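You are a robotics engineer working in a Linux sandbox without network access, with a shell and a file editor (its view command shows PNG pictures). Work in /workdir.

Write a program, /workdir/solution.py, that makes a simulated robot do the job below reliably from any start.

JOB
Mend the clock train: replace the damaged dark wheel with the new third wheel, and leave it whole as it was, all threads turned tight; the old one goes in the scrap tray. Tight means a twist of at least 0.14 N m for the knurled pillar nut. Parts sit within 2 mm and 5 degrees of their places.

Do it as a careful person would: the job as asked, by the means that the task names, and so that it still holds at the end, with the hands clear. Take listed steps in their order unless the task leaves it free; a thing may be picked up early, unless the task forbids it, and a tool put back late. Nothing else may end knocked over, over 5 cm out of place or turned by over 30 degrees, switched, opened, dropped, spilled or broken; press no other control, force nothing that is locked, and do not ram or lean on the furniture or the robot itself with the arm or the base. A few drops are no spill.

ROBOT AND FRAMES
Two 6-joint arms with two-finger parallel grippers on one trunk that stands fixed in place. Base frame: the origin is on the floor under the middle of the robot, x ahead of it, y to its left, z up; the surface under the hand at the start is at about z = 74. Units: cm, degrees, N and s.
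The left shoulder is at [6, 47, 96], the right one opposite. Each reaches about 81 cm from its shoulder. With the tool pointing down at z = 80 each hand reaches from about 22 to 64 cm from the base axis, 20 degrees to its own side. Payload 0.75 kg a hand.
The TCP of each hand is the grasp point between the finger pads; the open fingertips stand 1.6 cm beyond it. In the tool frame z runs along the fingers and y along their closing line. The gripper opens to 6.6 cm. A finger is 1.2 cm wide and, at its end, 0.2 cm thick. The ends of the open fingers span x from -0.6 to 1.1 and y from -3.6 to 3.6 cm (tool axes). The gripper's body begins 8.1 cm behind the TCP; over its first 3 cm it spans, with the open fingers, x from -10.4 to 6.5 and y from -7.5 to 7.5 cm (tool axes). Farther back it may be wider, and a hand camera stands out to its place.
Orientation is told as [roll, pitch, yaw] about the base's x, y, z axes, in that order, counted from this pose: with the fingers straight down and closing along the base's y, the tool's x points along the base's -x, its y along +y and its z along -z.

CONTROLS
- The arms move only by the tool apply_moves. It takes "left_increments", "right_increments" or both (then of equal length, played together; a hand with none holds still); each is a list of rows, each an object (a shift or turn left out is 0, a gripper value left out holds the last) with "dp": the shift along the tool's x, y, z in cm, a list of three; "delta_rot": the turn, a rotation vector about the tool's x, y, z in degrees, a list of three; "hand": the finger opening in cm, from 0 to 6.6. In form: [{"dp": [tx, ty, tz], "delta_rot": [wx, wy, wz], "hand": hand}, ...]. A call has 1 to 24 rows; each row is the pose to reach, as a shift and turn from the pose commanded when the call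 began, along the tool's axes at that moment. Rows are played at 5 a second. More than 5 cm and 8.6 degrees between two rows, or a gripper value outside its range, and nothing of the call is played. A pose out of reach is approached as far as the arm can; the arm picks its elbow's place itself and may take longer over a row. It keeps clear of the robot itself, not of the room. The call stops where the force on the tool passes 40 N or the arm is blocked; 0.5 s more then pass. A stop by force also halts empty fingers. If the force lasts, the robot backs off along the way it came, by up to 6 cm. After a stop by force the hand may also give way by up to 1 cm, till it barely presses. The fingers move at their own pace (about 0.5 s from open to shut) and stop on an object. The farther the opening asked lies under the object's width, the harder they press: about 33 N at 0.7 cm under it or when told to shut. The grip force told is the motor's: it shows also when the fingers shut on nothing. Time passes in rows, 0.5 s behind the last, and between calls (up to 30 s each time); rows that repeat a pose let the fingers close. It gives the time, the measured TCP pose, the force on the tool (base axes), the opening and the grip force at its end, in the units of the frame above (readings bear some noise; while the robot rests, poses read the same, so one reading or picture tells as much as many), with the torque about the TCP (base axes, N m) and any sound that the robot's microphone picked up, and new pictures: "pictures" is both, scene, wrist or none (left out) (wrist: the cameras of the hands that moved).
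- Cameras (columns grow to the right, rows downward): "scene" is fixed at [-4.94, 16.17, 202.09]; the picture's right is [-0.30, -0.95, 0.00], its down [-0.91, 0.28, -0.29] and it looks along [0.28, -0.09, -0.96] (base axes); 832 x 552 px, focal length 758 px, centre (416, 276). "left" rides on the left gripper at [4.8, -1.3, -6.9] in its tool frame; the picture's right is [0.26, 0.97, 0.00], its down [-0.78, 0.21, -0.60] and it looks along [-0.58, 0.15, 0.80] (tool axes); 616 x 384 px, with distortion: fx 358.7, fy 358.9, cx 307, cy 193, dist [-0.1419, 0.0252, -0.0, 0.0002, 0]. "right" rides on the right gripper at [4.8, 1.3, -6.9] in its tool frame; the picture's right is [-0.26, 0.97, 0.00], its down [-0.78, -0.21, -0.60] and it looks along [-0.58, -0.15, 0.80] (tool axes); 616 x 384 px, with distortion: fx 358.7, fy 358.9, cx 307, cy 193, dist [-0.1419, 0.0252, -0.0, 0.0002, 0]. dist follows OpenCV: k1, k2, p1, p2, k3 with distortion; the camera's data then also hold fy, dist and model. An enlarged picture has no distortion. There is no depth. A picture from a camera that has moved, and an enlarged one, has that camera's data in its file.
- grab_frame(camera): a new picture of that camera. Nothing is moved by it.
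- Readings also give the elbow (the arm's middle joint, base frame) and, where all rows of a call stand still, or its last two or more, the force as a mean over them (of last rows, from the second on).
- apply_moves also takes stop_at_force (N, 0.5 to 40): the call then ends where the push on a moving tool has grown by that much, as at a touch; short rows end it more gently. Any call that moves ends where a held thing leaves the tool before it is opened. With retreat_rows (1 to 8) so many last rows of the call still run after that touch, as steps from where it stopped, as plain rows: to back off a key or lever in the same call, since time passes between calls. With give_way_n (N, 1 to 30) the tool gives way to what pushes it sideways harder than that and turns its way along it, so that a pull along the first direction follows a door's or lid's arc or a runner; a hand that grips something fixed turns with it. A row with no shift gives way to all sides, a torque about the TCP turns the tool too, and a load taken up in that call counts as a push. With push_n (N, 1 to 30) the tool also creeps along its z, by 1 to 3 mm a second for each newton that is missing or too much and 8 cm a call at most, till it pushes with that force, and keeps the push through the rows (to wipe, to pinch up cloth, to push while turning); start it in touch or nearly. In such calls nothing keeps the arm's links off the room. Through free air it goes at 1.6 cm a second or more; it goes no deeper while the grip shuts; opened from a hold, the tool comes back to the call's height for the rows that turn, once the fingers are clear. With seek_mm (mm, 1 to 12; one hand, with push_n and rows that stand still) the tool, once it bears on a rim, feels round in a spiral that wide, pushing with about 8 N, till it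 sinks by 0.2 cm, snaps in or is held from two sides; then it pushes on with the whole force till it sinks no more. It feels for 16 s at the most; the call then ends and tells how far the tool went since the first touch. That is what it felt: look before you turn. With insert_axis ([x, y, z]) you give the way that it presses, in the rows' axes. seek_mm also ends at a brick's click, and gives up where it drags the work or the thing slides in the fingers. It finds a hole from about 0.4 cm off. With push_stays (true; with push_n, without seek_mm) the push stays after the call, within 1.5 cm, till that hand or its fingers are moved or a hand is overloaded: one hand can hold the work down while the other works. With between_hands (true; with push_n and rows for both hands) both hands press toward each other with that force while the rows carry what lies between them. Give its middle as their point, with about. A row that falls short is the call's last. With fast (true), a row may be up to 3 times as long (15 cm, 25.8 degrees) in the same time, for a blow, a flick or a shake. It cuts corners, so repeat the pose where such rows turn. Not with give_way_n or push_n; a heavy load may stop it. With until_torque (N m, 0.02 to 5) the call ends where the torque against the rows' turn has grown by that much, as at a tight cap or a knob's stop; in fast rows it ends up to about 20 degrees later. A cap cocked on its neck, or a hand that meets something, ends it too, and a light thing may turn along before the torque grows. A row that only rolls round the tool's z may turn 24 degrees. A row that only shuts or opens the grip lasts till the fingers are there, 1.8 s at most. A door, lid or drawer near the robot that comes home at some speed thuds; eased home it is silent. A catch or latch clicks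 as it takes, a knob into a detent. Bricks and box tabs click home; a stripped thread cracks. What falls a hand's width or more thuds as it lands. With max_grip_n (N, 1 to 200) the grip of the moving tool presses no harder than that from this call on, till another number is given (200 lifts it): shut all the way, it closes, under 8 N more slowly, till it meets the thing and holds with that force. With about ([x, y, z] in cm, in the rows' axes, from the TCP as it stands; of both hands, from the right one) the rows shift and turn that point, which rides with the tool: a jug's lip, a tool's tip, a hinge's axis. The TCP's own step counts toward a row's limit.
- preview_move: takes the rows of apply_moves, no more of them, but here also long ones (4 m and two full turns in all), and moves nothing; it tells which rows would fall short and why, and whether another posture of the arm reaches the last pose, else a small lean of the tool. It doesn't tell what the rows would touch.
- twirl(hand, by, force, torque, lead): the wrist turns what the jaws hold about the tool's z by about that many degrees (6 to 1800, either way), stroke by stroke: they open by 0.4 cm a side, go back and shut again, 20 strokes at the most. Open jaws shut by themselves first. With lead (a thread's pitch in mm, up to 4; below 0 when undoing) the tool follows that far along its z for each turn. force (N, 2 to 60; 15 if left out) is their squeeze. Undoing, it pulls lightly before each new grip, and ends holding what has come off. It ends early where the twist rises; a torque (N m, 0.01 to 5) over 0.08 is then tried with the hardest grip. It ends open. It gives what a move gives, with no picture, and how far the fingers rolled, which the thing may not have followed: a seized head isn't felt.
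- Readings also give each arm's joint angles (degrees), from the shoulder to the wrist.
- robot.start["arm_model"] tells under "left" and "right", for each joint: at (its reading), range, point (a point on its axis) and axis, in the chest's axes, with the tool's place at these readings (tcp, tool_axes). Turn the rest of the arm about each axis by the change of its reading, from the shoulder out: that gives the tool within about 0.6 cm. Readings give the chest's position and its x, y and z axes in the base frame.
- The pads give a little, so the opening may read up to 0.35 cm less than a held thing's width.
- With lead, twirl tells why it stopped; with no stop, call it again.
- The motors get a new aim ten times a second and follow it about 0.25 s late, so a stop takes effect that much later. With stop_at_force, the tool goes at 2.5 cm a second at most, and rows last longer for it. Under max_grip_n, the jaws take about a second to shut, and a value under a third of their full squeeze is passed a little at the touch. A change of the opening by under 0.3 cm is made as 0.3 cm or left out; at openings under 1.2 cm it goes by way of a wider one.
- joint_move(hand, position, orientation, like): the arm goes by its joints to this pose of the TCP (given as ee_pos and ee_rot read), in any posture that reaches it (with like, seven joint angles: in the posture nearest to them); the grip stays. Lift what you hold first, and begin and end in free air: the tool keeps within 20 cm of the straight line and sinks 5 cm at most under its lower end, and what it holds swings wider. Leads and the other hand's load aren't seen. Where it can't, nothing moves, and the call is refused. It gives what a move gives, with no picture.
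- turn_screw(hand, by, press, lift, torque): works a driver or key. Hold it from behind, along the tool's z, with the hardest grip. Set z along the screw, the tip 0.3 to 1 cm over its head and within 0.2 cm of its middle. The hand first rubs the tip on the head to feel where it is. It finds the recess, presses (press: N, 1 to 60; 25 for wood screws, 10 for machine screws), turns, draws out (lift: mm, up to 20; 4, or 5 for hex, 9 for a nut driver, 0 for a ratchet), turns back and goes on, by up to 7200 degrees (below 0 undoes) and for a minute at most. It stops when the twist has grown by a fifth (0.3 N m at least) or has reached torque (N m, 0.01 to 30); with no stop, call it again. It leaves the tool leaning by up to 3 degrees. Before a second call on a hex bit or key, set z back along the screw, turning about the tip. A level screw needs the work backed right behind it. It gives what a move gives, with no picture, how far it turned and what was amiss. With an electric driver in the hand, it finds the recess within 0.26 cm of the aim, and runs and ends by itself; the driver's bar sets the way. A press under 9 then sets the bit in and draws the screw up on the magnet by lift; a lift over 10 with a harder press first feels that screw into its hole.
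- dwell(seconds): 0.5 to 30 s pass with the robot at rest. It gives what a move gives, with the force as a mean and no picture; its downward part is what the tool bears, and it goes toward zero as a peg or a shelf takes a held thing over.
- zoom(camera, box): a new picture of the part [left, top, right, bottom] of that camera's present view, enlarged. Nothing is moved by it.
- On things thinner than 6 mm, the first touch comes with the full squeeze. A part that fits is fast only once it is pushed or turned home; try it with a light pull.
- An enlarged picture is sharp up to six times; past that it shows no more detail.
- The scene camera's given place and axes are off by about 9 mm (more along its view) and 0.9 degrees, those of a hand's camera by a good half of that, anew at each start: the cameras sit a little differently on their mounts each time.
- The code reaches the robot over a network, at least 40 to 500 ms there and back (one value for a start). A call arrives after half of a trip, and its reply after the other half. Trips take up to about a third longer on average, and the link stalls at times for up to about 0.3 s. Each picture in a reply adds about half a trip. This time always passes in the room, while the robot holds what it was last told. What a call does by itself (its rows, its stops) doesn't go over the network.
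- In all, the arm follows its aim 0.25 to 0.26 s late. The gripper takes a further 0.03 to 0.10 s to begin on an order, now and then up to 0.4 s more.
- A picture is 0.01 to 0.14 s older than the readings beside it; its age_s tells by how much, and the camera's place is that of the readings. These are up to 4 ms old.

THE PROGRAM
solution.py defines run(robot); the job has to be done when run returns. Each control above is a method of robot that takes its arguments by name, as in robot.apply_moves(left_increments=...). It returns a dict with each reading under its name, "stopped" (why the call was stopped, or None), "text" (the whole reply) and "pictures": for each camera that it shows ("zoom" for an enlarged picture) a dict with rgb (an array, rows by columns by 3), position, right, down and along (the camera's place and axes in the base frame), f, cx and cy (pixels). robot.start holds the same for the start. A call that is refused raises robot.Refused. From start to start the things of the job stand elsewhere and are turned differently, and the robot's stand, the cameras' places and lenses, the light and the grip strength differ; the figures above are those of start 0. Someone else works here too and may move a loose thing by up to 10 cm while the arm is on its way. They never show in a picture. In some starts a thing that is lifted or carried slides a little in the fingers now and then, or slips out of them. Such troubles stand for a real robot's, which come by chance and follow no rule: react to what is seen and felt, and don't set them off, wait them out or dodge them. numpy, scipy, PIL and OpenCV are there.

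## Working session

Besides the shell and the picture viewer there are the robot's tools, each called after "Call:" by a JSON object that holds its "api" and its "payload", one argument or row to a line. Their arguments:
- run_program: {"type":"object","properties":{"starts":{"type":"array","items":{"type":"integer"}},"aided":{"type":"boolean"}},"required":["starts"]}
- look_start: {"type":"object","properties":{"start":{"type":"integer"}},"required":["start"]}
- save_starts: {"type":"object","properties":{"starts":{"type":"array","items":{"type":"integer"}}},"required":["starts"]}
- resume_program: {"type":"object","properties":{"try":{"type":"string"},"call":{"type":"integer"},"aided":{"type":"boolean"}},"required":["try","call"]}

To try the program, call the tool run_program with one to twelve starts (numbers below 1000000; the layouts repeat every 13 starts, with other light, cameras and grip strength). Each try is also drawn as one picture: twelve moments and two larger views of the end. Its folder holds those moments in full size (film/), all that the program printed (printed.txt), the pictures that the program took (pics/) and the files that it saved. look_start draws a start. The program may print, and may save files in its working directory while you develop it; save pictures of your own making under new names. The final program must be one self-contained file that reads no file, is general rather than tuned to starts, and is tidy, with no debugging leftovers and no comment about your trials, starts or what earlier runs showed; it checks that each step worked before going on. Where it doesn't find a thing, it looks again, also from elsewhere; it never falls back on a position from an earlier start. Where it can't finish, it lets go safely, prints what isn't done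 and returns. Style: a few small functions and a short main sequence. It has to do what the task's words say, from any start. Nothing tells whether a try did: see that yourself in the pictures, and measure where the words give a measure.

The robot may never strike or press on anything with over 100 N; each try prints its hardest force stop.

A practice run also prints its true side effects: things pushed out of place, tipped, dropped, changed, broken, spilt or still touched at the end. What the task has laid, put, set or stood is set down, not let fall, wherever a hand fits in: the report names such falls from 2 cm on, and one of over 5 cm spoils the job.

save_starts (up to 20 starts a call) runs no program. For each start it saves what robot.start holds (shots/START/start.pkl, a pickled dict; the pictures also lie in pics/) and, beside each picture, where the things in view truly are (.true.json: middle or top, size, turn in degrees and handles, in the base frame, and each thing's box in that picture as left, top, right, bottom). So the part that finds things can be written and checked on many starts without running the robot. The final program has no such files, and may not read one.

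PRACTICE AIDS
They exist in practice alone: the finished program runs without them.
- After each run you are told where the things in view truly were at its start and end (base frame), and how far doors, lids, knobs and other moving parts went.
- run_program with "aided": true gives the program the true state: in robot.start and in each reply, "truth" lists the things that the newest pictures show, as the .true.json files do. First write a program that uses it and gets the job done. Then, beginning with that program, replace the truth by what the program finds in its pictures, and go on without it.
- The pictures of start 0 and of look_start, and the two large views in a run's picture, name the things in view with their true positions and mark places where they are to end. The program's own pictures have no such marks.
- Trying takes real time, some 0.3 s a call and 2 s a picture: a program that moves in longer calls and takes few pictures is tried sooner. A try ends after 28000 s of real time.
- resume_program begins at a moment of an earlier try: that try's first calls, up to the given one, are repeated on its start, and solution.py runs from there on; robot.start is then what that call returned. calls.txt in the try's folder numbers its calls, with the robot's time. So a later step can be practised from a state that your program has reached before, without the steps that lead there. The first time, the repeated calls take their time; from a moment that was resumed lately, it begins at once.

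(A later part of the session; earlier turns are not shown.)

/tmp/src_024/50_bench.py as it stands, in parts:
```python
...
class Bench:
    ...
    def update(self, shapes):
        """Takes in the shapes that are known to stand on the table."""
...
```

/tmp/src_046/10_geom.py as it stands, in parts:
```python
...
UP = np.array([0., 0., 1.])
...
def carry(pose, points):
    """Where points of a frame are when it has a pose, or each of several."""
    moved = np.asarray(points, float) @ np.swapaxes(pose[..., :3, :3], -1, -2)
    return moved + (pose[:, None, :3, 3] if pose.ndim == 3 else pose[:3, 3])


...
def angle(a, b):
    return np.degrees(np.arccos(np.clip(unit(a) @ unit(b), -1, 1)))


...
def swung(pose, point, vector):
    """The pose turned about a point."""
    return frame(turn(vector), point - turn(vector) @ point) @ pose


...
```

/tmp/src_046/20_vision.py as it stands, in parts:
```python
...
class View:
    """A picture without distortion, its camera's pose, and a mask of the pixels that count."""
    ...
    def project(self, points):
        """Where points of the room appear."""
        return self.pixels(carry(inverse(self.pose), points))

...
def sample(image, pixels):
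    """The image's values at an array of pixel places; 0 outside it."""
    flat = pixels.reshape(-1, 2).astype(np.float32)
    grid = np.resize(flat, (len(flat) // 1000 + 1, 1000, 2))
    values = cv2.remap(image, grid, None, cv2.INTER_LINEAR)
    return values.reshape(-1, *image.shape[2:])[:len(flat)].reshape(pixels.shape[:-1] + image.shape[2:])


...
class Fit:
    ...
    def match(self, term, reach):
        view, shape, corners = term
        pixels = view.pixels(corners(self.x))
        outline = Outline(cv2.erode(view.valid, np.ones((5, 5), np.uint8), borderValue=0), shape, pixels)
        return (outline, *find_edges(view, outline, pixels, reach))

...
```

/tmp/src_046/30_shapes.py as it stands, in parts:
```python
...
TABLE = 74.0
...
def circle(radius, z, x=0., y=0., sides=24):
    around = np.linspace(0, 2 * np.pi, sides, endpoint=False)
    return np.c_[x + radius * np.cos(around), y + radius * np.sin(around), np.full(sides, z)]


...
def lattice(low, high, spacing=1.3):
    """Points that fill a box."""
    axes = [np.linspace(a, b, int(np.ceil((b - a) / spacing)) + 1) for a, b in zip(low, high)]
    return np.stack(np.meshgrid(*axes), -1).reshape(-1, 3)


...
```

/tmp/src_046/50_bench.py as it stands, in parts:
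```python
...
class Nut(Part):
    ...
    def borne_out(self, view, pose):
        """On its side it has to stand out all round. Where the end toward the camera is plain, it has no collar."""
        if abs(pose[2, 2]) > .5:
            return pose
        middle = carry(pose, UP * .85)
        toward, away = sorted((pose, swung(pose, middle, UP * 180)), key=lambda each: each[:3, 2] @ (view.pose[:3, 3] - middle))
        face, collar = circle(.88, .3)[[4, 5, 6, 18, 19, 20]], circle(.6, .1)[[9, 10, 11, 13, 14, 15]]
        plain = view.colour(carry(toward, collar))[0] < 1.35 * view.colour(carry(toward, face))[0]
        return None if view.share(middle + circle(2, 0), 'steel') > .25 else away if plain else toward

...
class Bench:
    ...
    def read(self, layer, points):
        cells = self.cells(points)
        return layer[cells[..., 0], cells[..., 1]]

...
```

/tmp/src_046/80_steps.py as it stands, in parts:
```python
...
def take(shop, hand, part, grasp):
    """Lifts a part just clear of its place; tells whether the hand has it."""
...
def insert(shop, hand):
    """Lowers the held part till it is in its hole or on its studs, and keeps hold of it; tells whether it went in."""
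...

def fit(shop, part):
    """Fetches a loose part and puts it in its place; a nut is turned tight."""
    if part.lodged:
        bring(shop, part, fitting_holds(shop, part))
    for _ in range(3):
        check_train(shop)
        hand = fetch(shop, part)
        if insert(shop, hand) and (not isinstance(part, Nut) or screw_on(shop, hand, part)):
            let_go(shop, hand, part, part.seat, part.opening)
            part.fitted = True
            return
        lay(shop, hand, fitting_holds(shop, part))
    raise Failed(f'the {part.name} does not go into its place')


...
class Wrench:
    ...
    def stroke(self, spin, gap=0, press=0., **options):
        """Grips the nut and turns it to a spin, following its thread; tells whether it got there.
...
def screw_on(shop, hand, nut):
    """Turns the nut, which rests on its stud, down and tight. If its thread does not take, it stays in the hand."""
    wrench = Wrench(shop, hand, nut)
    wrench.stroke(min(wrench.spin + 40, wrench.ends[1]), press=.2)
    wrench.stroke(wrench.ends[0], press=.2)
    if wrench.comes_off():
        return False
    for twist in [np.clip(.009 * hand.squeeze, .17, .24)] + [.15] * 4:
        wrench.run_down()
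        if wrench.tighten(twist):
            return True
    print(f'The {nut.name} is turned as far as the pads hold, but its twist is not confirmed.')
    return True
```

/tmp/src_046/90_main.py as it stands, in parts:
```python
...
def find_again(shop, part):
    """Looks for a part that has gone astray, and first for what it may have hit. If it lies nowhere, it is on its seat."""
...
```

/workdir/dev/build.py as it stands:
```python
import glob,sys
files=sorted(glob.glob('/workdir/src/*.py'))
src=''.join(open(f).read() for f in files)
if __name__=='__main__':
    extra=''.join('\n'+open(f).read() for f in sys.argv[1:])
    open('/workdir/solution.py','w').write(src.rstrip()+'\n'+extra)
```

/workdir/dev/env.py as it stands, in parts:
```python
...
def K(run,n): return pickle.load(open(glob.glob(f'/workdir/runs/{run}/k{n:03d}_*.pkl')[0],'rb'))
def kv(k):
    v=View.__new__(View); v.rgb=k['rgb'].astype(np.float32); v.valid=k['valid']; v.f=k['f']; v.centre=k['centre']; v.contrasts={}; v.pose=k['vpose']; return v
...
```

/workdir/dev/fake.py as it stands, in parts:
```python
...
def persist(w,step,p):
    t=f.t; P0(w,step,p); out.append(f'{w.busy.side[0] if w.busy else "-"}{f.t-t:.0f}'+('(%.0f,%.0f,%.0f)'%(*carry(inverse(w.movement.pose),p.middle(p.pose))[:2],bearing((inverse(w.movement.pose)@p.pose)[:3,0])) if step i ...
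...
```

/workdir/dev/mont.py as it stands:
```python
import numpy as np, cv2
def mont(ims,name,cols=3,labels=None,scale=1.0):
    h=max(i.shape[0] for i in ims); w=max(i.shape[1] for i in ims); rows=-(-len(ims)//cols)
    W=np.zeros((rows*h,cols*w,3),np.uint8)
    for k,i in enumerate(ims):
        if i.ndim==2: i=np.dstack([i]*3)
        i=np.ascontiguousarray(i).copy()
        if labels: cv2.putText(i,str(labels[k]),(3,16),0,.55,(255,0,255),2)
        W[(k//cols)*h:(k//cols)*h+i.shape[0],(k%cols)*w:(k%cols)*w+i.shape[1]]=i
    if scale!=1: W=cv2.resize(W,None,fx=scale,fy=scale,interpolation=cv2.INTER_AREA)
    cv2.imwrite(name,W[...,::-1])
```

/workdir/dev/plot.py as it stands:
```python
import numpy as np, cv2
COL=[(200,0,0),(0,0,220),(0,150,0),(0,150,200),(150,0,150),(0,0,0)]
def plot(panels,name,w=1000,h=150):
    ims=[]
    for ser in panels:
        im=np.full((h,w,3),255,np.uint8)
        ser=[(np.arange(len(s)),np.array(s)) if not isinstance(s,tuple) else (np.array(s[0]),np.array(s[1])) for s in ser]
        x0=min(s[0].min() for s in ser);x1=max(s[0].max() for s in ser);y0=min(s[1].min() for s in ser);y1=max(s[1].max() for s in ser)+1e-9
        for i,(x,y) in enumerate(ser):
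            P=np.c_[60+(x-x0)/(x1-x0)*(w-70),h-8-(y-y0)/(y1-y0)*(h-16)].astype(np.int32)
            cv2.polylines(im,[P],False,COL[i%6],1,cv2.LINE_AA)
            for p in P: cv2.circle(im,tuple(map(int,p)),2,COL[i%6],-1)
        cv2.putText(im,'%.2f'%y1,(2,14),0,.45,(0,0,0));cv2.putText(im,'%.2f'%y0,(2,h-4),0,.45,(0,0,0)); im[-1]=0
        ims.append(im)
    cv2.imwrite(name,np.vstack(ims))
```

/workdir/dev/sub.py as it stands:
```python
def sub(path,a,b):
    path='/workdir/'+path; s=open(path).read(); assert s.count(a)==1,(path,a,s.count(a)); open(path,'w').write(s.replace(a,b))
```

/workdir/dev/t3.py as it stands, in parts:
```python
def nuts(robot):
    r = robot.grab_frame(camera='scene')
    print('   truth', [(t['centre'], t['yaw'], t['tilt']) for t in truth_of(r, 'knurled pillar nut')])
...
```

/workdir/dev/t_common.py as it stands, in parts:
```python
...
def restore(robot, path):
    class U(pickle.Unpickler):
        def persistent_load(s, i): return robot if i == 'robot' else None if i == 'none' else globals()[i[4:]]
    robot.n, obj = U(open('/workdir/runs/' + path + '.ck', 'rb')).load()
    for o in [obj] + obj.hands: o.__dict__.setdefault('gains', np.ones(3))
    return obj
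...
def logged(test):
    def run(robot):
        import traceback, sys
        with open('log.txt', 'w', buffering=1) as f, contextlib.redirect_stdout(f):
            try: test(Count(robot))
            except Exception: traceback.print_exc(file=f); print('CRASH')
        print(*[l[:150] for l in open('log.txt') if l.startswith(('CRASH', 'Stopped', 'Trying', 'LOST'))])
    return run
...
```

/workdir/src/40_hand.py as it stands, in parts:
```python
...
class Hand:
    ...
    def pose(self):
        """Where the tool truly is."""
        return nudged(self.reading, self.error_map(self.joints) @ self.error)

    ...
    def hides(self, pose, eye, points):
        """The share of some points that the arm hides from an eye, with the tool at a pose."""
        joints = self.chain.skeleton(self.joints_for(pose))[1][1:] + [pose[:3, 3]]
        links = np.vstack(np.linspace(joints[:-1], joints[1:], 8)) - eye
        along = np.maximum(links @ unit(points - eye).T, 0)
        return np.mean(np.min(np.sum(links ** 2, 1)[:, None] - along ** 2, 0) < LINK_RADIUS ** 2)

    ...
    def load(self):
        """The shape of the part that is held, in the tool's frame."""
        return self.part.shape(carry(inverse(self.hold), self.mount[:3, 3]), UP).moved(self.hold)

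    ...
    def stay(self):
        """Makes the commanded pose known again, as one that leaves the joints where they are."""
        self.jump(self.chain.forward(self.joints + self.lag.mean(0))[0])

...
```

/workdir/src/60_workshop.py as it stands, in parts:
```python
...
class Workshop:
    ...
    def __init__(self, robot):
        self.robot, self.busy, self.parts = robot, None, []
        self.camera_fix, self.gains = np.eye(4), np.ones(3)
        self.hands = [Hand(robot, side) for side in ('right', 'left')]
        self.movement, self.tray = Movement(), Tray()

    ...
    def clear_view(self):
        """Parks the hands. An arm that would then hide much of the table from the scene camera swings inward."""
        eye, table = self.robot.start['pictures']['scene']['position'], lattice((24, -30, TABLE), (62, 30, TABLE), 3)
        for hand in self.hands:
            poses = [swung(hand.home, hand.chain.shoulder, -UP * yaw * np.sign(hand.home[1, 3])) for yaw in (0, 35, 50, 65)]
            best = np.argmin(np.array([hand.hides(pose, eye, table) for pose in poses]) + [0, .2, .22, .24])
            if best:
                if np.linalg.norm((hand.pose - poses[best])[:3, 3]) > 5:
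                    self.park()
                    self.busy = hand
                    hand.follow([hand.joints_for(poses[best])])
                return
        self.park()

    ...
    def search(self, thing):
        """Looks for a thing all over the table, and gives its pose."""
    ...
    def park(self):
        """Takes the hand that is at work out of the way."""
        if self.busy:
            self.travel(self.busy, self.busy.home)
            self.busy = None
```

View /tmp/a.png

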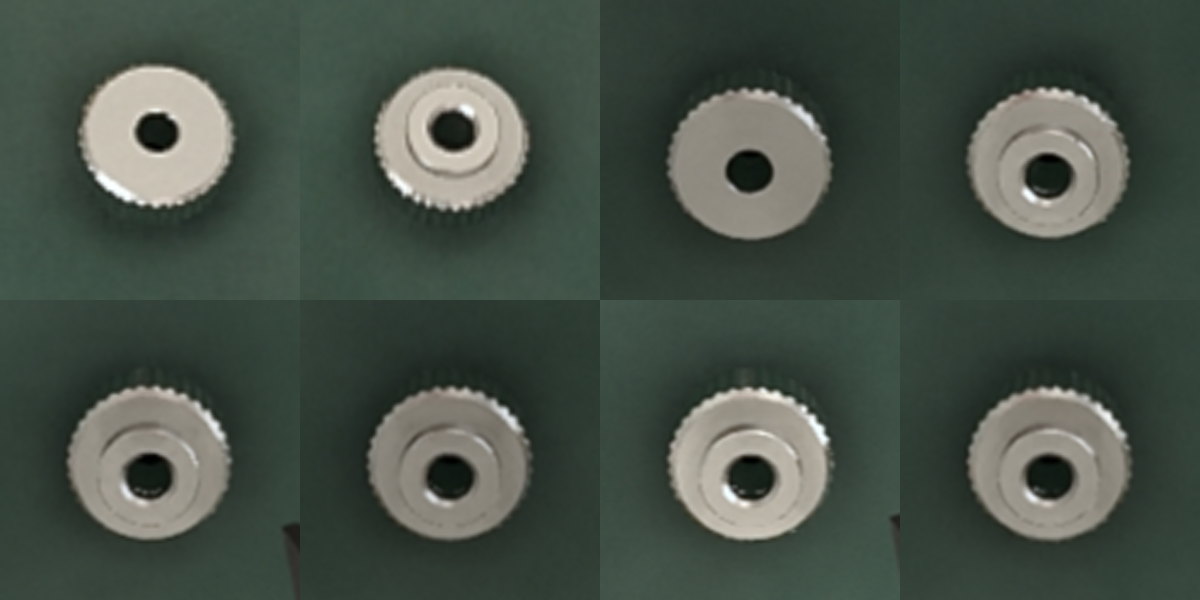

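```bash
cd /workdir && cat > /tmp/a.py <<'E'
import glob,re,numpy as np
rows=[]
V=lambda s:np.array(s.split(),float)
for f in sorted(glob.glob('/workdir/runs/0[34]*_start*/log.txt')):
    if f[14:17]<'031': continue
    L=[l for l in open(f) if re.match(r'\s+(touch|stroke|pull|START)',l)]
    for i,l in enumerate(L[:-3]):
        if 'touch' in l and 'stroke' in L[i+1] and 'stroke' in L[i+2] and 'pull' in L[i+3]:
            end=V(re.search(r'end \[(.*?)\]',l)[1]); a=re.findall(r'\[(.*?)\]',L[i+1]); b=re.findall(r'\[(.*?)\]',L[i+2])
            und=float(re.search(r'undone (\S+)',L[i+2])[1]); und0=float(re.search(r'undone (\S+)',L[i+1])[1]); tilt=l.split('tilt')[-1].strip()[:4]
            if tilt[:2] in('17','18'): continue
            rows.append(('True' in L[i+3],end[2],V(a[0])[2],V(a[1])[2]-V(a[0])[2],V(b[1])[2]-V(b[0])[2],V(a[2])[2],V(b[2])[2],und0-und,f[14:-8]))
off=[r for r in rows if r[0]]; on=np.array([r[1:8] for r in rows if not r[0]])
np.set_printoptions(precision=2,suppress=True,linewidth=160)
print(len(on),len(off),'cols: rise z0 dz1 dz2 F1 F2 turns')
print(np.percentile(on,[0,5,25,50,75,95,100],axis=0))
for r in off: print(np.array(r[1:8]),r[8])
E
python3 /tmp/a.py; cat src/70_plan.py
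```

```text
79 6 cols: rise z0 dz1 dz2 F1 F2 turns
[[ 0.18 -0.22 -0.31 -0.05 -3.8  -3.9   0.18]
 [ 0.24 -0.1  -0.15 -0.03 -0.77 -1.83  0.22]
 [ 0.41  0.03 -0.03  0.    0.5   0.6   0.29]
 [ 0.47  0.09  0.04  0.02  1.9   2.9   0.54]
 [ 0.54  0.17  0.12  0.04  2.9   4.4   0.57]
 [ 0.62  0.31  0.16  0.12  4.62  6.31  0.57]
 [ 0.73  0.52  0.26  0.26  6.1   7.    0.58]]
[ 0.49  0.07 -0.36 -0.1   3.9   2.2   0.57] 031_start42
[ 0.38  0.25 -0.45 -0.07  1.4   2.6   0.56] 039_start58
[ 0.67 -0.08 -0.34 -0.1   0.    1.5   0.58] 043_start70
[ 0.67  0.08 -0.36 -0.07 -0.1  -0.5   0.54] 046_start136
[ 0.51  0.13 -0.39 -0.15  0.4   4.    0.54] 046_start136
[ 0.84 -0.29  0.06  0.03  2.7  -0.8   0.54] 046_start139


# ---------------------------------------------------------------- planning
# A hold is (its effort, hand, lean, height): one way to have a part in the fingers, whatever the spin.

HOVER, SPARES, STEADY_BEND = 4., (1.25, .5, 0), 40


def effort(hand, poses):
    """How awkward a tool pose, or each of several, is for an arm; infinite out of its reach."""
    slack = hand.chain.slack(poses)
    twist = wrap(bearing(poses[..., :3, 1].T) - 90 - bearing((poses[..., :3, 3] - hand.chain.shoulder).T))
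    lean, roll = np.degrees([np.arccos(-poses[..., 2, 2].clip(-1, 1)), np.arcsin(np.abs(poses[..., 2, 1]).clip(0, 1))])
    return np.where(slack > .5, lean / 40 + (twist / 110) ** 2 + roll / 15 + np.maximum(0, 4 - slack) / 3, np.inf)


def sweep(relief, hand, nut, lean):
    """The first and the last spin of the widest stroke that a hand can give a nut; a stretched arm would be unsteady."""
    outward = bearing(carry(inverse(nut.seat), hand.chain.shoulder)) + 180
    runs = [[outward]]
    for spin in outward + np.arange(-160, 161, 5):
        if relief.allows(hand, nut.seat @ nut.grasp(spin, lean), nut.opening, bend=STEADY_BEND):
            runs[-1].append(spin)
        else:
            runs.append([spin + 5])
    widest = max(runs, key=len)
    return widest[min(1, len(widest) - 1)], widest[-1]


def seat_poses(relief, hand, part, hold):
    """The tool poses that put a held part on its seat, each with its effort, the easiest first."""
    poses = np.array([part.seat @ spun(spin) @ inverse(hold) for spin in part.seat_spins])
    efforts = effort(hand, poses) + part.blindness(poses)
    for index in np.argsort(efforts):
        if efforts[index] < np.inf and relief.workable(hand, poses[index], part, part.lift):
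            yield efforts[index], poses[index]


def fitting_holds(shop, part):
    """The holds in which a part can be taken from its seat or put on it."""
    holds, relief = [], shop.relief(part)
    for hand in shop.hands:
        for rank, lean in enumerate(part.leans):
            if isinstance(part, Nut):
                first, last = sweep(relief, hand, part, lean)
                midway = effort(hand, part.seat @ part.grasp((first + last) / 2, lean))
                efforts = [600 / (last - first) + lean / 25 + midway] if last - first > 35 else []
            else:
                efforts = [next(seat_poses(relief, hand, part, inverse(part.grasp(spin, lean))), [np.inf])[0] + rank / 2
                           for spin in part.spins[:2]]
            holds += [(min(efforts), hand, lean, None)] if min(efforts, default=np.inf) < np.inf else []
    if not holds:
        raise Failed(f'the seat of the {part.name} is out of reach')
    return sorted(holds, key=lambda hold: hold[0])


def all_holds(shop, part):
    ways = [(lean, None) for lean in part.leans] + list(part.other_holds)
    return [(0, hand, *way) for hand in shop.hands for way in ways]


def grasps(relief, part, pose, holds, spins):
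    """Each hold and grasp with which a part can be taken from a pose, the easiest first."""
    options = [(hold, part.grasp(spin, *hold[2:])) for hold in holds for spin in spins]
    efforts = [hold[0] + effort(hold[1], pose @ grasp) for hold, grasp in options]
    for index in np.argsort(efforts):
        hold, grasp = options[index]
        if efforts[index] < np.inf and relief.workable(hold[1], pose @ grasp, part, part.lift if part.fitted and pose is part.pose else HOVER):
            yield hold, grasp


def lying_poses(shop, relief, part, in_tray):
    """All poses in which a part could be laid in the tray, or on free mat; and the drawbacks of each.

    The nuts are to leave the mat beside the movement to the bridge, and no wheel is to roll against the trunk.
    """
    bench, poses, drawbacks = shop.bench, [], []
    free = np.insert(bench.places[::6, ::6][relief.room[::6, ::6] > 1], 2, TABLE, axis=1)
    places = carry(shop.tray.pose, [UP * shop.tray.floor]) if in_tray else free
    detour = np.linalg.norm(places - part.seat[:3, 3], axis=1) / 20
    if isinstance(part, Wheel):
        detour += 2 * ramp(places[:, 0], TRUNK_FRONT + 11, TRUNK_FRONT + 5)
    if isinstance(part, Nut):
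        detour += 1.5 * ramp(np.abs(carry(inverse(shop.movement.pose), places)[:, 0]), 16, 11)
    for azimuth in bearing(shop.movement.pose[:3, 0]) + np.arange(0, 360, 15):
        room = bench.read(relief.room, places[:, None] + carry(spun(azimuth), part.footprint)).min(1) + in_tray
        poses += [spun(azimuth, place) @ part.rests[0] for place in places[room > .6]]
        drawbacks += list((1 / room.clip(.6, 4) + detour)[room > .6])
    return np.reshape(poses, (-1, 4, 4)), np.array(drawbacks)


def resting_pose(shop, hand, part, grasp, holds, spare):
    """Where a hand best lays a part: on the mat, for one of the holds to take it again; without any, in the tray."""
    relief = shop.relief(part, spare)
    lying, drawbacks = lying_poses(shop, relief, part, not holds)
    takers = [(extra, other, lying @ part.grasp(half, *way)) for extra, other, *way in holds for half in (0, 180)]
    later = np.array([extra + effort(other, poses) for extra, other, poses in takers] or [0 * drawbacks])
    poses = np.concatenate([lying @ part.tipping(grasp) @ spun(half - yaw_of(grasp)) for half in (0, 180)])
    poses[:, 2, 3] += np.clip(TABLE - carry(poses @ grasp, finger_points(part.opening)[:60])[..., 2].min(1), 0, 1.7)
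    efforts = effort(hand, poses @ grasp) + np.tile(drawbacks + later.min(0), 2)
    order = np.argsort(efforts)[:np.isfinite(efforts).sum()]
    for batch in np.array_split(order, len(order) // 200 + 1):
        batch = batch[relief.clears(poses[batch] @ grasp, part.opening)]
        places = batch % max(len(lying), 1)
        clear = [relief.clears(taken[places], part.opening) & (cost[places] < later.min(0)[places] + 1.5)
                 for (_, _, taken), cost in zip(takers, later)]
        for index in batch[np.any(clear, 0)][:20] if holds else batch:
            rest = lying[index % len(lying)]
            rolled = [swung(rest, rest[:3, 3], UP * roll) for roll in {0, part.roll * spare, -part.roll * spare}]
            if relief.workable(hand, poses[index] @ grasp, part, HOVER) and (
                    not holds or all(any(grasps(relief, part, pose, holds, (0, 180))) for pose in rolled)):
                return poses[index]
    return None


def first_move(shop, part, holds, next_holds):
    """A hand and grasp, of the holds, to take a part with, and a pose to lay it in for the next holds; or None."""
    for spare in SPARES + (-.25,) * (not part.fitted):
        useless = []
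        for hold, grasp in grasps(shop.relief(part, 0 if part.fitted else min(spare, .5)), part, part.pose, holds, part.spins):
            pose = None if hold in useless else resting_pose(shop, hold[1], part, grasp, next_holds, max(spare, 0))
            if pose is not None:
                return hold[1], grasp, pose
            useless.append(hold)
    return None


def drag_move(shop, part):
    """A hand, its pose with the shut fingertips on a part, and the way to draw that into the open; or None."""
    relief, outline, top = shop.relief(part, -.25), carry(part.pose, part.footprint), part.bulk.points[:, 2].max()
    touches = [(hand, tool_pose(np.r_[part.middle(part.pose)[:2], top], yaw, lean, FINGERTIP))
               for hand in shop.hands for lean in (0, 15, 30, 45) for yaw in range(0, 360, 30)]
    touches = [touch for touch in sorted(touches, key=lambda touch: effort(*touch)) if relief.allows(*touch, 0, -.5)]
    ways = [length * heading(azimuth) for length in (3, 5, 8) for azimuth in range(0, 360, 20)]
    ways.sort(key=lambda way: np.linalg.norm(way) / 4 - shop.bench.read(relief.room, outline + way).clip(0, 2).min())
    for way in ways:
        blocked = [np.sum(shop.bench.read(relief.known, outline + way * share) > 0) for share in np.linspace(0, 1, 6)]
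        if blocked[-1] == 0 and max(np.diff(blocked)) <= 0 and any(
                grasps(shop.relief(part, .5), part, shifted(part.pose, way), all_holds(shop, part), part.spins)):
            for hand, pose in touches:
                if all(relief.allows(hand, shifted(pose, shift), 0) for shift in (way, UP * HOVER, way + UP * HOVER)):
                    return hand, pose, way
    return None


def last_move(shop, hand, holds):
    """The pose in which a hand is to lay its part, and the grasp; at a pinch it is laid askew, or for any hold."""
    part, grasp = hand.part, inverse(hand.hold)
    options = [(grasp, holds, spare) for spare in SPARES]
    options += [(grasp @ swung(np.eye(4), FINGERTIP, (0, tilt, 0)), holds, 0) for tilt in (5, -5, 10, -10)]
    for grasp, takers, spare in options + [(grasp, all_holds(shop, part), 0)]:
        pose = resting_pose(shop, hand, part, grasp, takers, spare)
        if pose is not None:
            return pose, grasp
    raise Failed(f'there is no place to lay the {part.name}')
```

```bash
cd /workdir && cat > /tmp/a.py <<'E'
exec(open('/workdir/dev/env.py').read())
import re
rows=[]
for d in sorted(glob.glob('/workdir/runs/0[34]*_start*')):
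    try: L=open(d+'/log.txt').read()
    except: continue
    for m in re.finditer(r'spot k(\d+) (\w+) pillar nut True \[(.*?)\] az (\S+) tilt (\d+) sup (\S+) n (\d+)',L):
        n,name,pos,az,tilt,sup,cnt=m.groups()
        if 20<int(tilt)<160: continue
        try: k=K(d[14:],int(n))
        except: continue
        p=np.array(pos.split(),float); T=[t for t in k['truth'] if 'nut' in t['name'] and 'centre' in t]
        if not T: continue
        t=min(T,key=lambda t:np.linalg.norm(t['centre'][:2]-p[:2]))
        if np.linalg.norm(t['centre'][:2]-p[:2])>1.5: continue
        v=kv(k); c=v.project(carry(k['fitpose'],UP*.7)); s=int(v.f/np.linalg.norm(v.pose[:3,3]-p)*3)
        x0,y0=np.maximum(c.astype(int)-s,0); v.rgb=v.rgb[y0:y0+2*s,x0:x0+2*s].copy(); v.valid=v.valid[y0:y0+2*s,x0:x0+2*s].copy(); v.centre=v.centre-[x0,y0]
        rows.append(dict(v=v.__dict__,pose=k['fitpose'],true=t['tilt'],seen=int(tilt),name=d[14:]+'/'+n,scale=s/3,hand=k['vpose'][2,3]<105))
pickle.dump(rows,open('/tmp/nuts.pkl','wb'))
print(len(rows),[(r['name'],r['true'],r['seen']) for r in rows if (r['true']>90 or r['seen']>90) and '046_start136' not in r['name']])
E
python3 /tmp/a.py
```

```text
202 []
```

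```bash
cd /workdir && cat > /tmp/a.py <<'E'
exec(open('/workdir/dev/env.py').read())
rows=pickle.load(open('/tmp/nuts.pkl','rb'))
out=[]
for r in rows:
    v=View.__new__(View); v.__dict__.update(r['v']); pose=r['pose']
    top=carry(pose,UP*(1.4 if pose[2,2]>0 else 0))
    rings=top+np.array([circle(rad,0) for rad in np.arange(.5,.83,.04)])
    light=sample(v.rgb.mean(2),v.project(rings))
    step=np.ptp(light,axis=0)/light.mean()
    dip=np.max(np.minimum(np.maximum.accumulate(light,0),np.maximum.accumulate(light[::-1],0)[::-1])-light,0)/light.mean()
    out.append((r['true']>90,r['hand'],np.percentile(step,50),np.percentile(step,75),np.percentile(dip,50),np.percentile(dip,75),np.mean(dip),r['scale']))
out=np.array(out); np.set_printoptions(precision=3)
for u in (0,1):
    for h in (0,1):
        a=out[(out[:,0]==u)&(out[:,1]==h)][:,2:]; print('upside',u,'hand',h,len(a)); print(np.percentile(a,[0,50,95,100],axis=0))
E
python3 /tmp/a.py; sed -n '/== fit escape/,$p' runs/046_start140/log.txt | grep -v "^  rest\|settle\|stay\|^  sight\|stroke" | cut -c1-190 | grep -v "wheel False" | head -24
```

```text
upside 0 hand 0 28
[[ 0.006  0.007  0.003  0.003  0.003 19.333]
 [ 0.014  0.016  0.005  0.009  0.006 19.667]
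 [ 0.027  0.034  0.01   0.02   0.013 19.667]
 [ 0.029  0.035  0.011  0.021  0.014 19.667]]
upside 0 hand 1 174
[[ 0.005  0.007  0.     0.002  0.001 17.   ]
 [ 0.028  0.039  0.006  0.009  0.007 28.333]
 [ 0.053  0.109  0.014  0.022  0.015 32.117]
 [ 0.079  0.142  0.016  0.032  0.019 35.333]]
upside 1 hand 0 0
== fit escape wheel t 582.0 02:40
  stands new wheel 0.5 0.88
  stands centre wheel 0.5 0.90
  spot k52 escape wheel True [ 27.   -14.43  74.98] az 44 tilt 73 sup 0.84 n 127 cpu 0.7
  gauge True [ 0.16 -0.    0.16 -0.25  0.99  0.23] at [ 2.67 -0.    6.47] sup 0.82 n 117 tilt 73.7 err(tool) [0.11 0.05 0.03] tilt 71
CHECKPOINT held3 call 314 t 602.3
   >> heard: thud, thud | stopped in row 4 (right hand): the held thing left the tool
Trying again: the escape wheel slipped out of the fingers.
  spot k54 first pillar nut True [28.73 -8.19 74.84] az 0 tilt 0 sup 0.86 n 42 cpu 0.1
  spot k55 second pillar nut True [ 42.37 -30.91  74.83] az -1 tilt 0 sup 0.73 n 36 cpu 0.1
  spot k56 train bridge True [42.28 -0.95 73.97] az -121 tilt 0 sup 0.84 n 273 cpu 0.5
  spot k57 damaged wheel True [ 35.36 -21.63  75.74] az 90 tilt 63 sup 0.67 n 104 cpu 0.6
 LODGED [79, 80, 81] escape wheel (array([51.71, -8.53, 78.69]), 'tilt 83 score 0.41') []
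  stands escape wheel 0.0 0.27
Trying again: the escape wheel lies out of reach.
  spot k82 first pillar nut True [28.73 -8.19 74.85] az 0 tilt 0 sup 0.84 n 41 cpu 0.1
  spot k83 second pillar nut True [ 42.37 -30.89  74.82] az -1 tilt 0 sup 0.76 n 37 cpu 0.1
  spot k84 train bridge True [42.28 -0.95 73.97] az -121 tilt 0 sup 0.84 n 272 cpu 0.5
  spot k85 damaged wheel True [ 35.37 -21.64  75.7 ] az 90 tilt 62 sup 0.67 n 104 cpu 0.5
 LODGED [107, 108, 109] escape wheel (array([51.71, -8.53, 78.69]), 'tilt 83 score 0.41') []
  stands escape wheel 0.0 0.25
Trying again: the escape wheel lies out of reach.
  spot k110 first pillar nut True [28.73 -8.19 74.85] az 0 tilt 0 sup 0.86 n 42 cpu 0.1
  spot k111 second pillar nut True [ 42.37 -30.91  74.82] az -0 tilt 0 sup 0.65 n 32 cpu 0.1Traceback (most recent call last):
  File "/tmp/a.py", line 15, in <module>
    a=out[(out[:,0]==u)&(out[:,1]==h)][:,2:]; print('upside',u,'hand',h,len(a)); print(np.percentile(a,[0,50,95,100],axis=0))
                                                                                       ~~~~~~~~~~~~~^^^^^^^^^^^^^^^^^^^^^^^^
    return _quantile_unchecked(
        a, q, axis, out, overwrite_input, method, keepdims, weights)
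    return _ureduce(a,
                    func=_quantile_ureduce_func,
    ...<5 lines>...
                    overwrite_input=overwrite_input,
                    method=method)
    r = func(a, **kwargs)
    result = _quantile(arr,
                       quantiles=q,
    ...<2 lines>...
                       out=out,
                       weights=wgt)
    slices_having_nans = np.isnan(arr[-1, ...])
                                  ~~~^^^^^^^^^
IndexError: index -1 is out of bounds for axis 0 with size 0
```

```bash
cd /workdir && cat > /tmp/a.py <<'E'
exec(open('/workdir/dev/env.py').read())
np.set_printoptions(precision=3)
for n in (50,76,79,81,87,89,99,101):
    k=K('046_start136',n); v=kv(k); pose=k['fitpose']
    top=carry(pose,UP*(1.4 if pose[2,2]>0 else 0))
    rings=top+np.array([circle(rad,0) for rad in np.arange(.5,.83,.04)])
    light=sample(v.rgb.mean(2),v.project(rings))
    step=np.ptp(light,axis=0)/light.mean()
    dip=np.max(np.minimum(np.maximum.accumulate(light,0),np.maximum.accumulate(light[::-1],0)[::-1])-light,0)/light.mean()
    print(n,np.array([np.percentile(step,50),np.percentile(step,75),np.percentile(dip,50),np.percentile(dip,75),np.mean(dip)]))
E
python3 /tmp/a.py; cat src/10_geom.py | sed -n 1,108p
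```

```text
50 [0.011 0.015 0.005 0.007 0.005]
76 [0.017 0.023 0.005 0.008 0.006]
79 [0.249 0.385 0.129 0.279 0.167]
81 [0.226 0.358 0.122 0.166 0.138]
87 [0.186 0.296 0.095 0.113 0.118]
89 [0.25  0.347 0.07  0.163 0.122]
99 [0.2   0.395 0.102 0.167 0.124]
101 [0.229 0.44  0.094 0.158 0.115]
"""Mends the clock train: changes the damaged third wheel for the new one.

Units are cm, degrees and N. Poses are 4 x 4 matrices. The hands find their true place by fitting the
outlines of the movement, of their own fingers and of the part that they hold to their camera's picture.
"""
import contextlib
import copy
import functools

import cv2
import numpy as np
from scipy.optimize import least_squares
from scipy.spatial.transform import Rotation

UP = np.array([0., 0., 1.])
TOOL_DOWN = np.diag([-1., 1., -1.])


class Failed(Exception):
    """A step did not work."""


class Lost(Failed):
    """A part left the fingers."""


# ---------------------------------------------------------------- geometry

def frame(rotation=np.eye(3), position=(0, 0, 0)):
    pose = np.eye(4)
    pose[:3, :3], pose[:3, 3] = rotation, position
    return pose


def turn(vector):
    return Rotation.from_rotvec(vector, degrees=True).as_matrix()


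def turn_of(rotation):
    return Rotation.from_matrix(rotation).as_rotvec(degrees=True)


def inverse(pose):
    return frame(pose[:3, :3].T, -pose[:3, :3].T @ pose[:3, 3])


def carry(pose, points):
    """Where points of a frame are when it has a pose, or each of several."""
    moved = np.asarray(points, float) @ np.swapaxes(pose[..., :3, :3], -1, -2)
    return moved + (pose[:, None, :3, 3] if pose.ndim == 3 else pose[:3, 3])


def unit(vector):
    return np.asarray(vector, float) / np.linalg.norm(vector, axis=-1, keepdims=True)


def heading(degrees):
    return np.array([np.cos(np.radians(degrees)), np.sin(np.radians(degrees)), 0.])


def bearing(vector):
    return np.degrees(np.arctan2(vector[1], vector[0]))


def wrap(degrees):
    return (degrees + 180) % 360 - 180


def angle(a, b):
    return np.degrees(np.arccos(np.clip(unit(a) @ unit(b), -1, 1)))


def shifted(pose, shift):
    return frame(pose[:3, :3], pose[:3, 3] + shift)


def nudged(pose, change):
    """The pose shifted by change[:3] and turned about its own origin by change[3:6]."""
    return frame(turn(change[3:6]) @ pose[:3, :3], pose[:3, 3] + change[:3])


def swung(pose, point, vector):
    """The pose turned about a point."""
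    return frame(turn(vector), point - turn(vector) @ point) @ pose


def difference(goal, pose):
    """The change that nudges the pose to the goal."""
    return np.r_[goal[:3, 3] - pose[:3, 3], turn_of(goal[:3, :3] @ pose[:3, :3].T)]


def spun(degrees, position=(0, 0, 0)):
    return frame(turn(UP * degrees), position)


def tool_pose(position, yaw, lean, point=(0, 0, 0)):
    """A point of the tool is at the position, the closing line is level, and the fingers lean toward the yaw."""
    rotation = turn(UP * yaw) @ turn([0, -lean, 0]) @ TOOL_DOWN
    return frame(rotation, position - rotation @ point)


def yaw_of(pose):
    return bearing(pose[:3, 1]) - 90


def ramp(value, low, high):
    return np.clip((value - low) / (high - low), 0, 1)
```

```bash
cd /workdir && cat > /tmp/e.py <<'E'
exec(open('dev/sub.py').read())
sub('src/50_bench.py','''        """On its side it has to stand out all round. Where the end toward the camera is plain, it has no collar."""
        if abs(pose[2, 2]) > .5:
            return pose
        middle = carry(pose, UP * .85)
''','''        """Where the end toward the camera is plain, it has no collar. On its side it has to stand out all round."""
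        middle = carry(pose, UP * .85)
        if abs(pose[2, 2]) > .5:
            rings = middle + [circle(radius, .55) for radius in np.arange(.5, .83, .04)]
            light = sample(view.rgb.mean(2), view.project(rings))
            plain = not self.astray or np.median(np.ptp(light, axis=0)) < .125 * light.mean()
            return pose if plain == (pose[2, 2] > 0) else swung(pose, middle, pose[:3, 0] * 180)
''')
sub('src/80_steps.py','''    wrench.stroke(min(wrench.spin + 40, wrench.ends[1]), press=.2)
''','''    if wrench.spin - wrench.ends[0] < 100:
        wrench.stroke(min(wrench.spin + 40, wrench.ends[1]), press=.2)
''')
sub('src/80_steps.py','''        if insert(shop, hand) and (not isinstance(part, Nut) or screw_on(shop, hand, part)):
''','''        if any(insert(shop, hand) and screw_on(shop, hand, part) for _ in range(2)) if isinstance(part, Nut) else insert(shop, hand):
''')
E
python3 /tmp/e.py; grep -n "held thing left\|zoom" runs/046_start136/calls.txt | head; sed -n '365,385p' runs/046_start136/calls.txt | cut -c1-120; cat dev/t16.py dev/t11.py
```

```text
5:5 6.6 s zoom
7:7 8.4 s zoom
20:20 39.0 s zoom
123:123 274.9 s zoom
149:149 322.9 s zoom
171:171 358.5 s zoom
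172:172 358.9 s zoom
174:174 360.0 s zoom
202:202 400.9 s zoom
228:228 438.6 s zoom
365 658.0 s apply_moves
366 658.9 s apply_moves
367 659.8 s apply_moves
368 661.1 s apply_moves
369 662.8 s apply_moves
370 664.4 s apply_moves
371 665.2 s joint_move
372 666.5 s apply_moves
373 668.6 s apply_moves
374 672.4 s apply_moves
375 672.5 s grab_frame
376 672.8 s zoom
377 673.2 s zoom
378 674.0 s grab_frame
379 674.7 s zoom
380 680.1 s apply_moves
381 680.3 s grab_frame
382 681.7 s apply_moves
383 683.1 s apply_moves
384 684.0 s apply_moves
385 684.9 s apply_moves
# forced slips
import glob, random
SL = dict(due=None, part=None, left={}, n=0, rng=random.Random(1))
apply0 = Count.__getattr__
def getattr2(s, k):
    g = apply0(s, k)
    if k != 'apply_moves': return g
    def moves(**kw):
        side = 'left' if 'left_increments' in kw else 'right'; rows = kw[side + '_increments']; w = SL.get('w')
        h = w and [h for h in w.hands if h.side == side][0]
        if not h or h.part is None: SL['part'] = None; return g(**kw)
        if SL['part'] is not h.part:
            SL['part'] = h.part; SL['due'] = None
            if SL['left'].get(h.part.name, 0) > 0 and SL['out'] and h.part.fitted and not SL.get('str'): SL['due'] = s.last['time'] + SL['rng'].uniform(1.3, 4.5)
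        if SL.pop('now', 0) and SL['left'].get(h.part.name, 0) > 0: SL['due'] = s.last['time'] + SL['rng'].uniform(0, 2.5)
        if SL['due'] is None or 'push_n' in kw or 'hand' in rows[0]: return g(**kw)
        i = max(0, int((SL['due'] - s.last['time']) / .2))
        if i >= len(rows): return g(**kw)
        SL['due'] = None; SL['left'][h.part.name] -= 1; SL['n'] += 1
        rows = [dict(r, **({'hand': h.part.width + 1.} if j >= i else {})) for j, r in enumerate((rows + rows[-1:])[:min(24, i + 2)])]
        g(**{**kw, side + '_increments': rows}); r = dict(g(**{side + '_increments': [{'hand': 0.}] * 2})); r['stopped'] = 'forced slip'
        h.take(r); SL['at'] = carry(inverse(w.movement.pose), h.part.middle(h.pose @ h.hold)); SL['fresh'] = True
        return r
    return moves
Count.__getattr__ = getattr2
@wrapm(globals(), 'find_again')
def _(f, w, part):
    w.overview(); T = tr(w.robot, *short(part)); Mi = inverse(w.movement.pose) @ w.robot.W
    print('DROP', part.name, 'from', SL.get('at') if SL.pop('fresh', 0) else 'natural', 'truth', [(np.round(carry(Mi, t[:3]), 1).tolist(), t[4]) for t in T], 'base', [np.round(t[:2]).tolist() for t in T])
    print('   wheels', [(t['name'][:3], t['tilt']) for t in w.robot.truth if ('wheel' in t['name'] or 'barrel' in t['name']) and t.get('tilt')])
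    checkpoint(w.robot, 'drop%d' % SL['n'], w); f(w, part); print('   found', part.fitted, carry(inverse(w.movement.pose), part.middle(part.pose)), 'tilt %.0f' % angle(part.pose[:3, 2], UP))
def number(robot):
    for p in glob.glob('/workdir/shots/1??/start.pkl'):
        st = pickle.load(open(p, 'rb'))
        if np.allclose(st['left_ee_pos'], robot.start['left_ee_pos'], atol=.05) and np.allclose(st['right_ee_pos'], robot.start['right_ee_pos'], atol=.05): return int(p.split('/')[-2])
    return int(robot.start['left_ee_pos'][0] * 100)
@wrapm(Workshop, 'come_over')
def _(f, w, h, part, *a):
    f(w, h, part, *a)
    if h.part is part and not SL.get('out'): SL['now'] = 1
@wrapm(globals(), 'straighten')
def _(f, *a):
    SL['str'] = 1
    try: f(*a)
    finally: SL['str'] = 0
def test(robot):
    n = number(robot); SL['rng'].seed(n); SL['out'] = 1
    w = Workshop(robot); w.survey(); P = list_parts(w); SL['w'] = w
    def do(step, i, slips=0):
        SL['left'] = {P[i].name: slips}; SL['out'] = step is not fit; persist(w, step, P[i])
    try:
        for i in range(3): do(take_out, i)
        do(take_out, 3, 1); do(scrap, 4, 1); do(fit, 5, n % 2); do(fit, 3, 1 - n % 2); do(fit, 2)
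    except Failed as e: print('Stopped', e)
    free_hand(w); w.park(); w.overview()
run = logged(test)
run = logged(main)
```

```bash
cd /workdir && cat > /tmp/e.py <<'E'
exec(open('dev/sub.py').read())
sub('src/80_steps.py','''        if any(insert(shop, hand) and screw_on(shop, hand, part) for _ in range(2)) if isinstance(part, Nut) else insert(shop, hand):
''','''        if put_in(shop, hand, part):
''')
sub('src/80_steps.py','''def fit(shop, part):
    """Fetches a loose part and puts it in its place; a nut is turned tight."""''','''def put_in(shop, hand, part):
    """Brings the held part onto its seat, a nut by turning it down tight; tells whether that worked."""
    if isinstance(part, Nut):
        return any(insert(shop, hand) and screw_on(shop, hand, part) for _ in range(2))
    return insert(shop, hand)


def fit(shop, part):
    """Fetches a loose part and puts it in its place."""''')
E
python3 /tmp/e.py; cat > dev/t17.py <<'E'
def test(robot):
    w = restore(robot, '046_start136/fit2.ck'[:-3]); robot.n = 374; robot.W = np.eye(4); w.busy = None
    for h in w.hands: h.take(robot.start); h.stay()
    find_again(w, w.parts[1]); print('tilt', angle(w.parts[1].pose[:3, 2], UP))
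    persist(w, fit, w.parts[1]); w.park()
run = logged(test)
E
python3 dev/build.py dev/t_common.py dev/t11.py && python3 dev/fake.py t11 5 | tail -3; python3 dev/build.py dev/t_common.py dev/t17.py
```

```text
5 sim 590 calls 254 cpu 14 l86(-18,10,-150) r91(17,-12,156) r24(-1,-11,-0) <esc 0.50 24,-31 az14> r32(23,-14,10) -39 l28 r34 r37 r103 l108
```

Call:
{"api": "resume_program", "payload": {
  "try": "046_start136",
  "call": 374,
  "aided": true
}}

```text
start 136: the program ran to its end; ended at 674 s after 2 calls; force stops 0; side effects: none; picture: runs/048_start136/film.png
truly, at the start (base frame, cm): spring barrel middle [38.5, 8.2, 78.9], turned -90.0 degrees; centre wheel middle [38.5, 4.5, 78.9], turned -90.0 degrees; third wheel middle [47.5, 6.8, 75.7], turned -34.0 degrees; escape wheel middle [38.5, -1.6, 78.9], turned -90.0 degrees; train bridge middle [38.5, 4.0, 81.8], turned -90.0 degrees; knurled pillar nut middle [38.5, 12.7, 82.7], turned -90.0 degrees; knurled pillar nut middle [38.5, -4.7, 82.7], turned -90.0 degrees; damaged dark wheel middle [38.5, 1.2, 78.9], turned -90.0 degrees; scrap top [35.5, -16.5, 74.4], turned -90.0 degrees; scrap tray middle [35.5, -16.5, 75.2], turned -90.0 degrees; wheel block middle [36.0, 23.0, 75.0], turned -90.0 degrees; sweep hand middle [25.5, 43.5, 76.1], turned -90.0 degrees
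truly, at the end (base frame, cm): 
CRASH
```

```bash
cd /workdir && tail -8 runs/048_start136/log.txt
```

```text
  File "solution.py", line 1308, in overview
    self.clear_view()
    ~~~~~~~~~~~~~~~^^
  File "solution.py", line 1295, in clear_view
    eye, table = self.robot.start['pictures']['scene']['position'], lattice((24, -30, TABLE), (62, 30, TABLE), 3)
                 ~~~~~~~~~~~~~~~~~~~~~~~~~~~~^^^^^^^^^
KeyError: 'scene'
CRASH
```

```bash
cd /workdir && cat > /tmp/e.py <<'E'
exec(open('dev/sub.py').read())
sub('src/60_workshop.py','''        eye, table = self.robot.start['pictures']['scene']['position'], lattice((24, -30, TABLE), (62, 30, TABLE), 3)
''','''        table = lattice((24, -30, TABLE), (62, 30, TABLE), 3)
''')
sub('src/60_workshop.py','hand.hides(pose, eye, table)','hand.hides(pose, self.eye, table)')
sub('src/60_workshop.py','''        self.camera_fix, self.gains = np.eye(4), np.ones(3)
''','''        self.eye, self.camera_fix, self.gains = robot.start['pictures']['scene']['position'], np.eye(4), np.ones(3)
''')
sub('dev/t17.py','w.busy = None','w.busy = None; w.eye = np.array([-1, 2, 202.])')
E
python3 /tmp/e.py; python3 dev/build.py dev/t_common.py dev/t17.py
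```

```text
(no output)
```

Call:
{"api": "resume_program", "payload": {
  "try": "046_start136",
  "call": 374,
  "aided": true
}}

```text
start 136: the program ran to its end; ended at 1361 s after 441 calls; force stops 0; side effects: none; picture: runs/049_start136/film.png
truly, at the start (base frame, cm): spring barrel middle [38.5, 8.2, 78.9], turned -90.0 degrees; centre wheel middle [38.5, 4.5, 78.9], turned -90.0 degrees; third wheel middle [47.5, 6.8, 75.7], turned -34.0 degrees; escape wheel middle [38.5, -1.6, 78.9], turned -90.0 degrees; train bridge middle [38.5, 4.0, 81.8], turned -90.0 degrees; knurled pillar nut middle [38.5, 12.7, 82.7], turned -90.0 degrees; knurled pillar nut middle [38.5, -4.7, 82.7], turned -90.0 degrees; damaged dark wheel middle [38.5, 1.2, 78.9], turned -90.0 degrees; scrap top [35.5, -16.5, 74.4], turned -90.0 degrees; scrap tray middle [35.5, -16.5, 75.2], turned -90.0 degrees; wheel block middle [36.0, 23.0, 75.0], turned -90.0 degrees; sweep hand middle [25.5, 43.5, 76.1], turned -90.0 degrees
truly, at the end (base frame, cm): spring barrel middle [38.5, 8.2, 78.9], turned -90.0 degrees; centre wheel middle [38.5, 4.5, 78.9], turned -90.0 degrees; third wheel middle [38.5, 1.2, 78.9], turned 32.0 degrees; escape wheel middle [38.5, -1.6, 78.9], turned -103.0 degrees; train bridge middle [38.5, 4.0, 81.8], turned -90.0 degrees; knurled pillar nut middle [49.1, 20.4, 74.7], turned -16.0 degrees; knurled pillar nut middle [38.5, -4.7, 82.7], turned 95.0 degrees; damaged dark wheel middle [35.5, -16.5, 76.1], turned -131.0 degrees; scrap top [35.5, -16.5, 74.4], turned -90.0 degrees; glazed clock bezel middle [42.0, 54.5, 74.7], turned -90.0 degrees; long clock hand middle [25.9, 49.0, 76.0], turned -90.0 degrees; hour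 stud middle [27.9, 59.8, 76.1], turned -90.0 degrees; short clock hand middle [25.0, 54.5, 76.0], turned -90.0 degrees; sweep hand middle [25.5, 43.5, 76.1], turned -90.0 degrees; hands board middle [25.7, 53.0, 75.0], turned -90.0 degrees; hour stud middle [23.5, 59.8, 76.1], turned -90.0 degrees
Trying again: the second pillar nut could not be picked up.
 Trying again: the second pillar nut could not be picked up.
```

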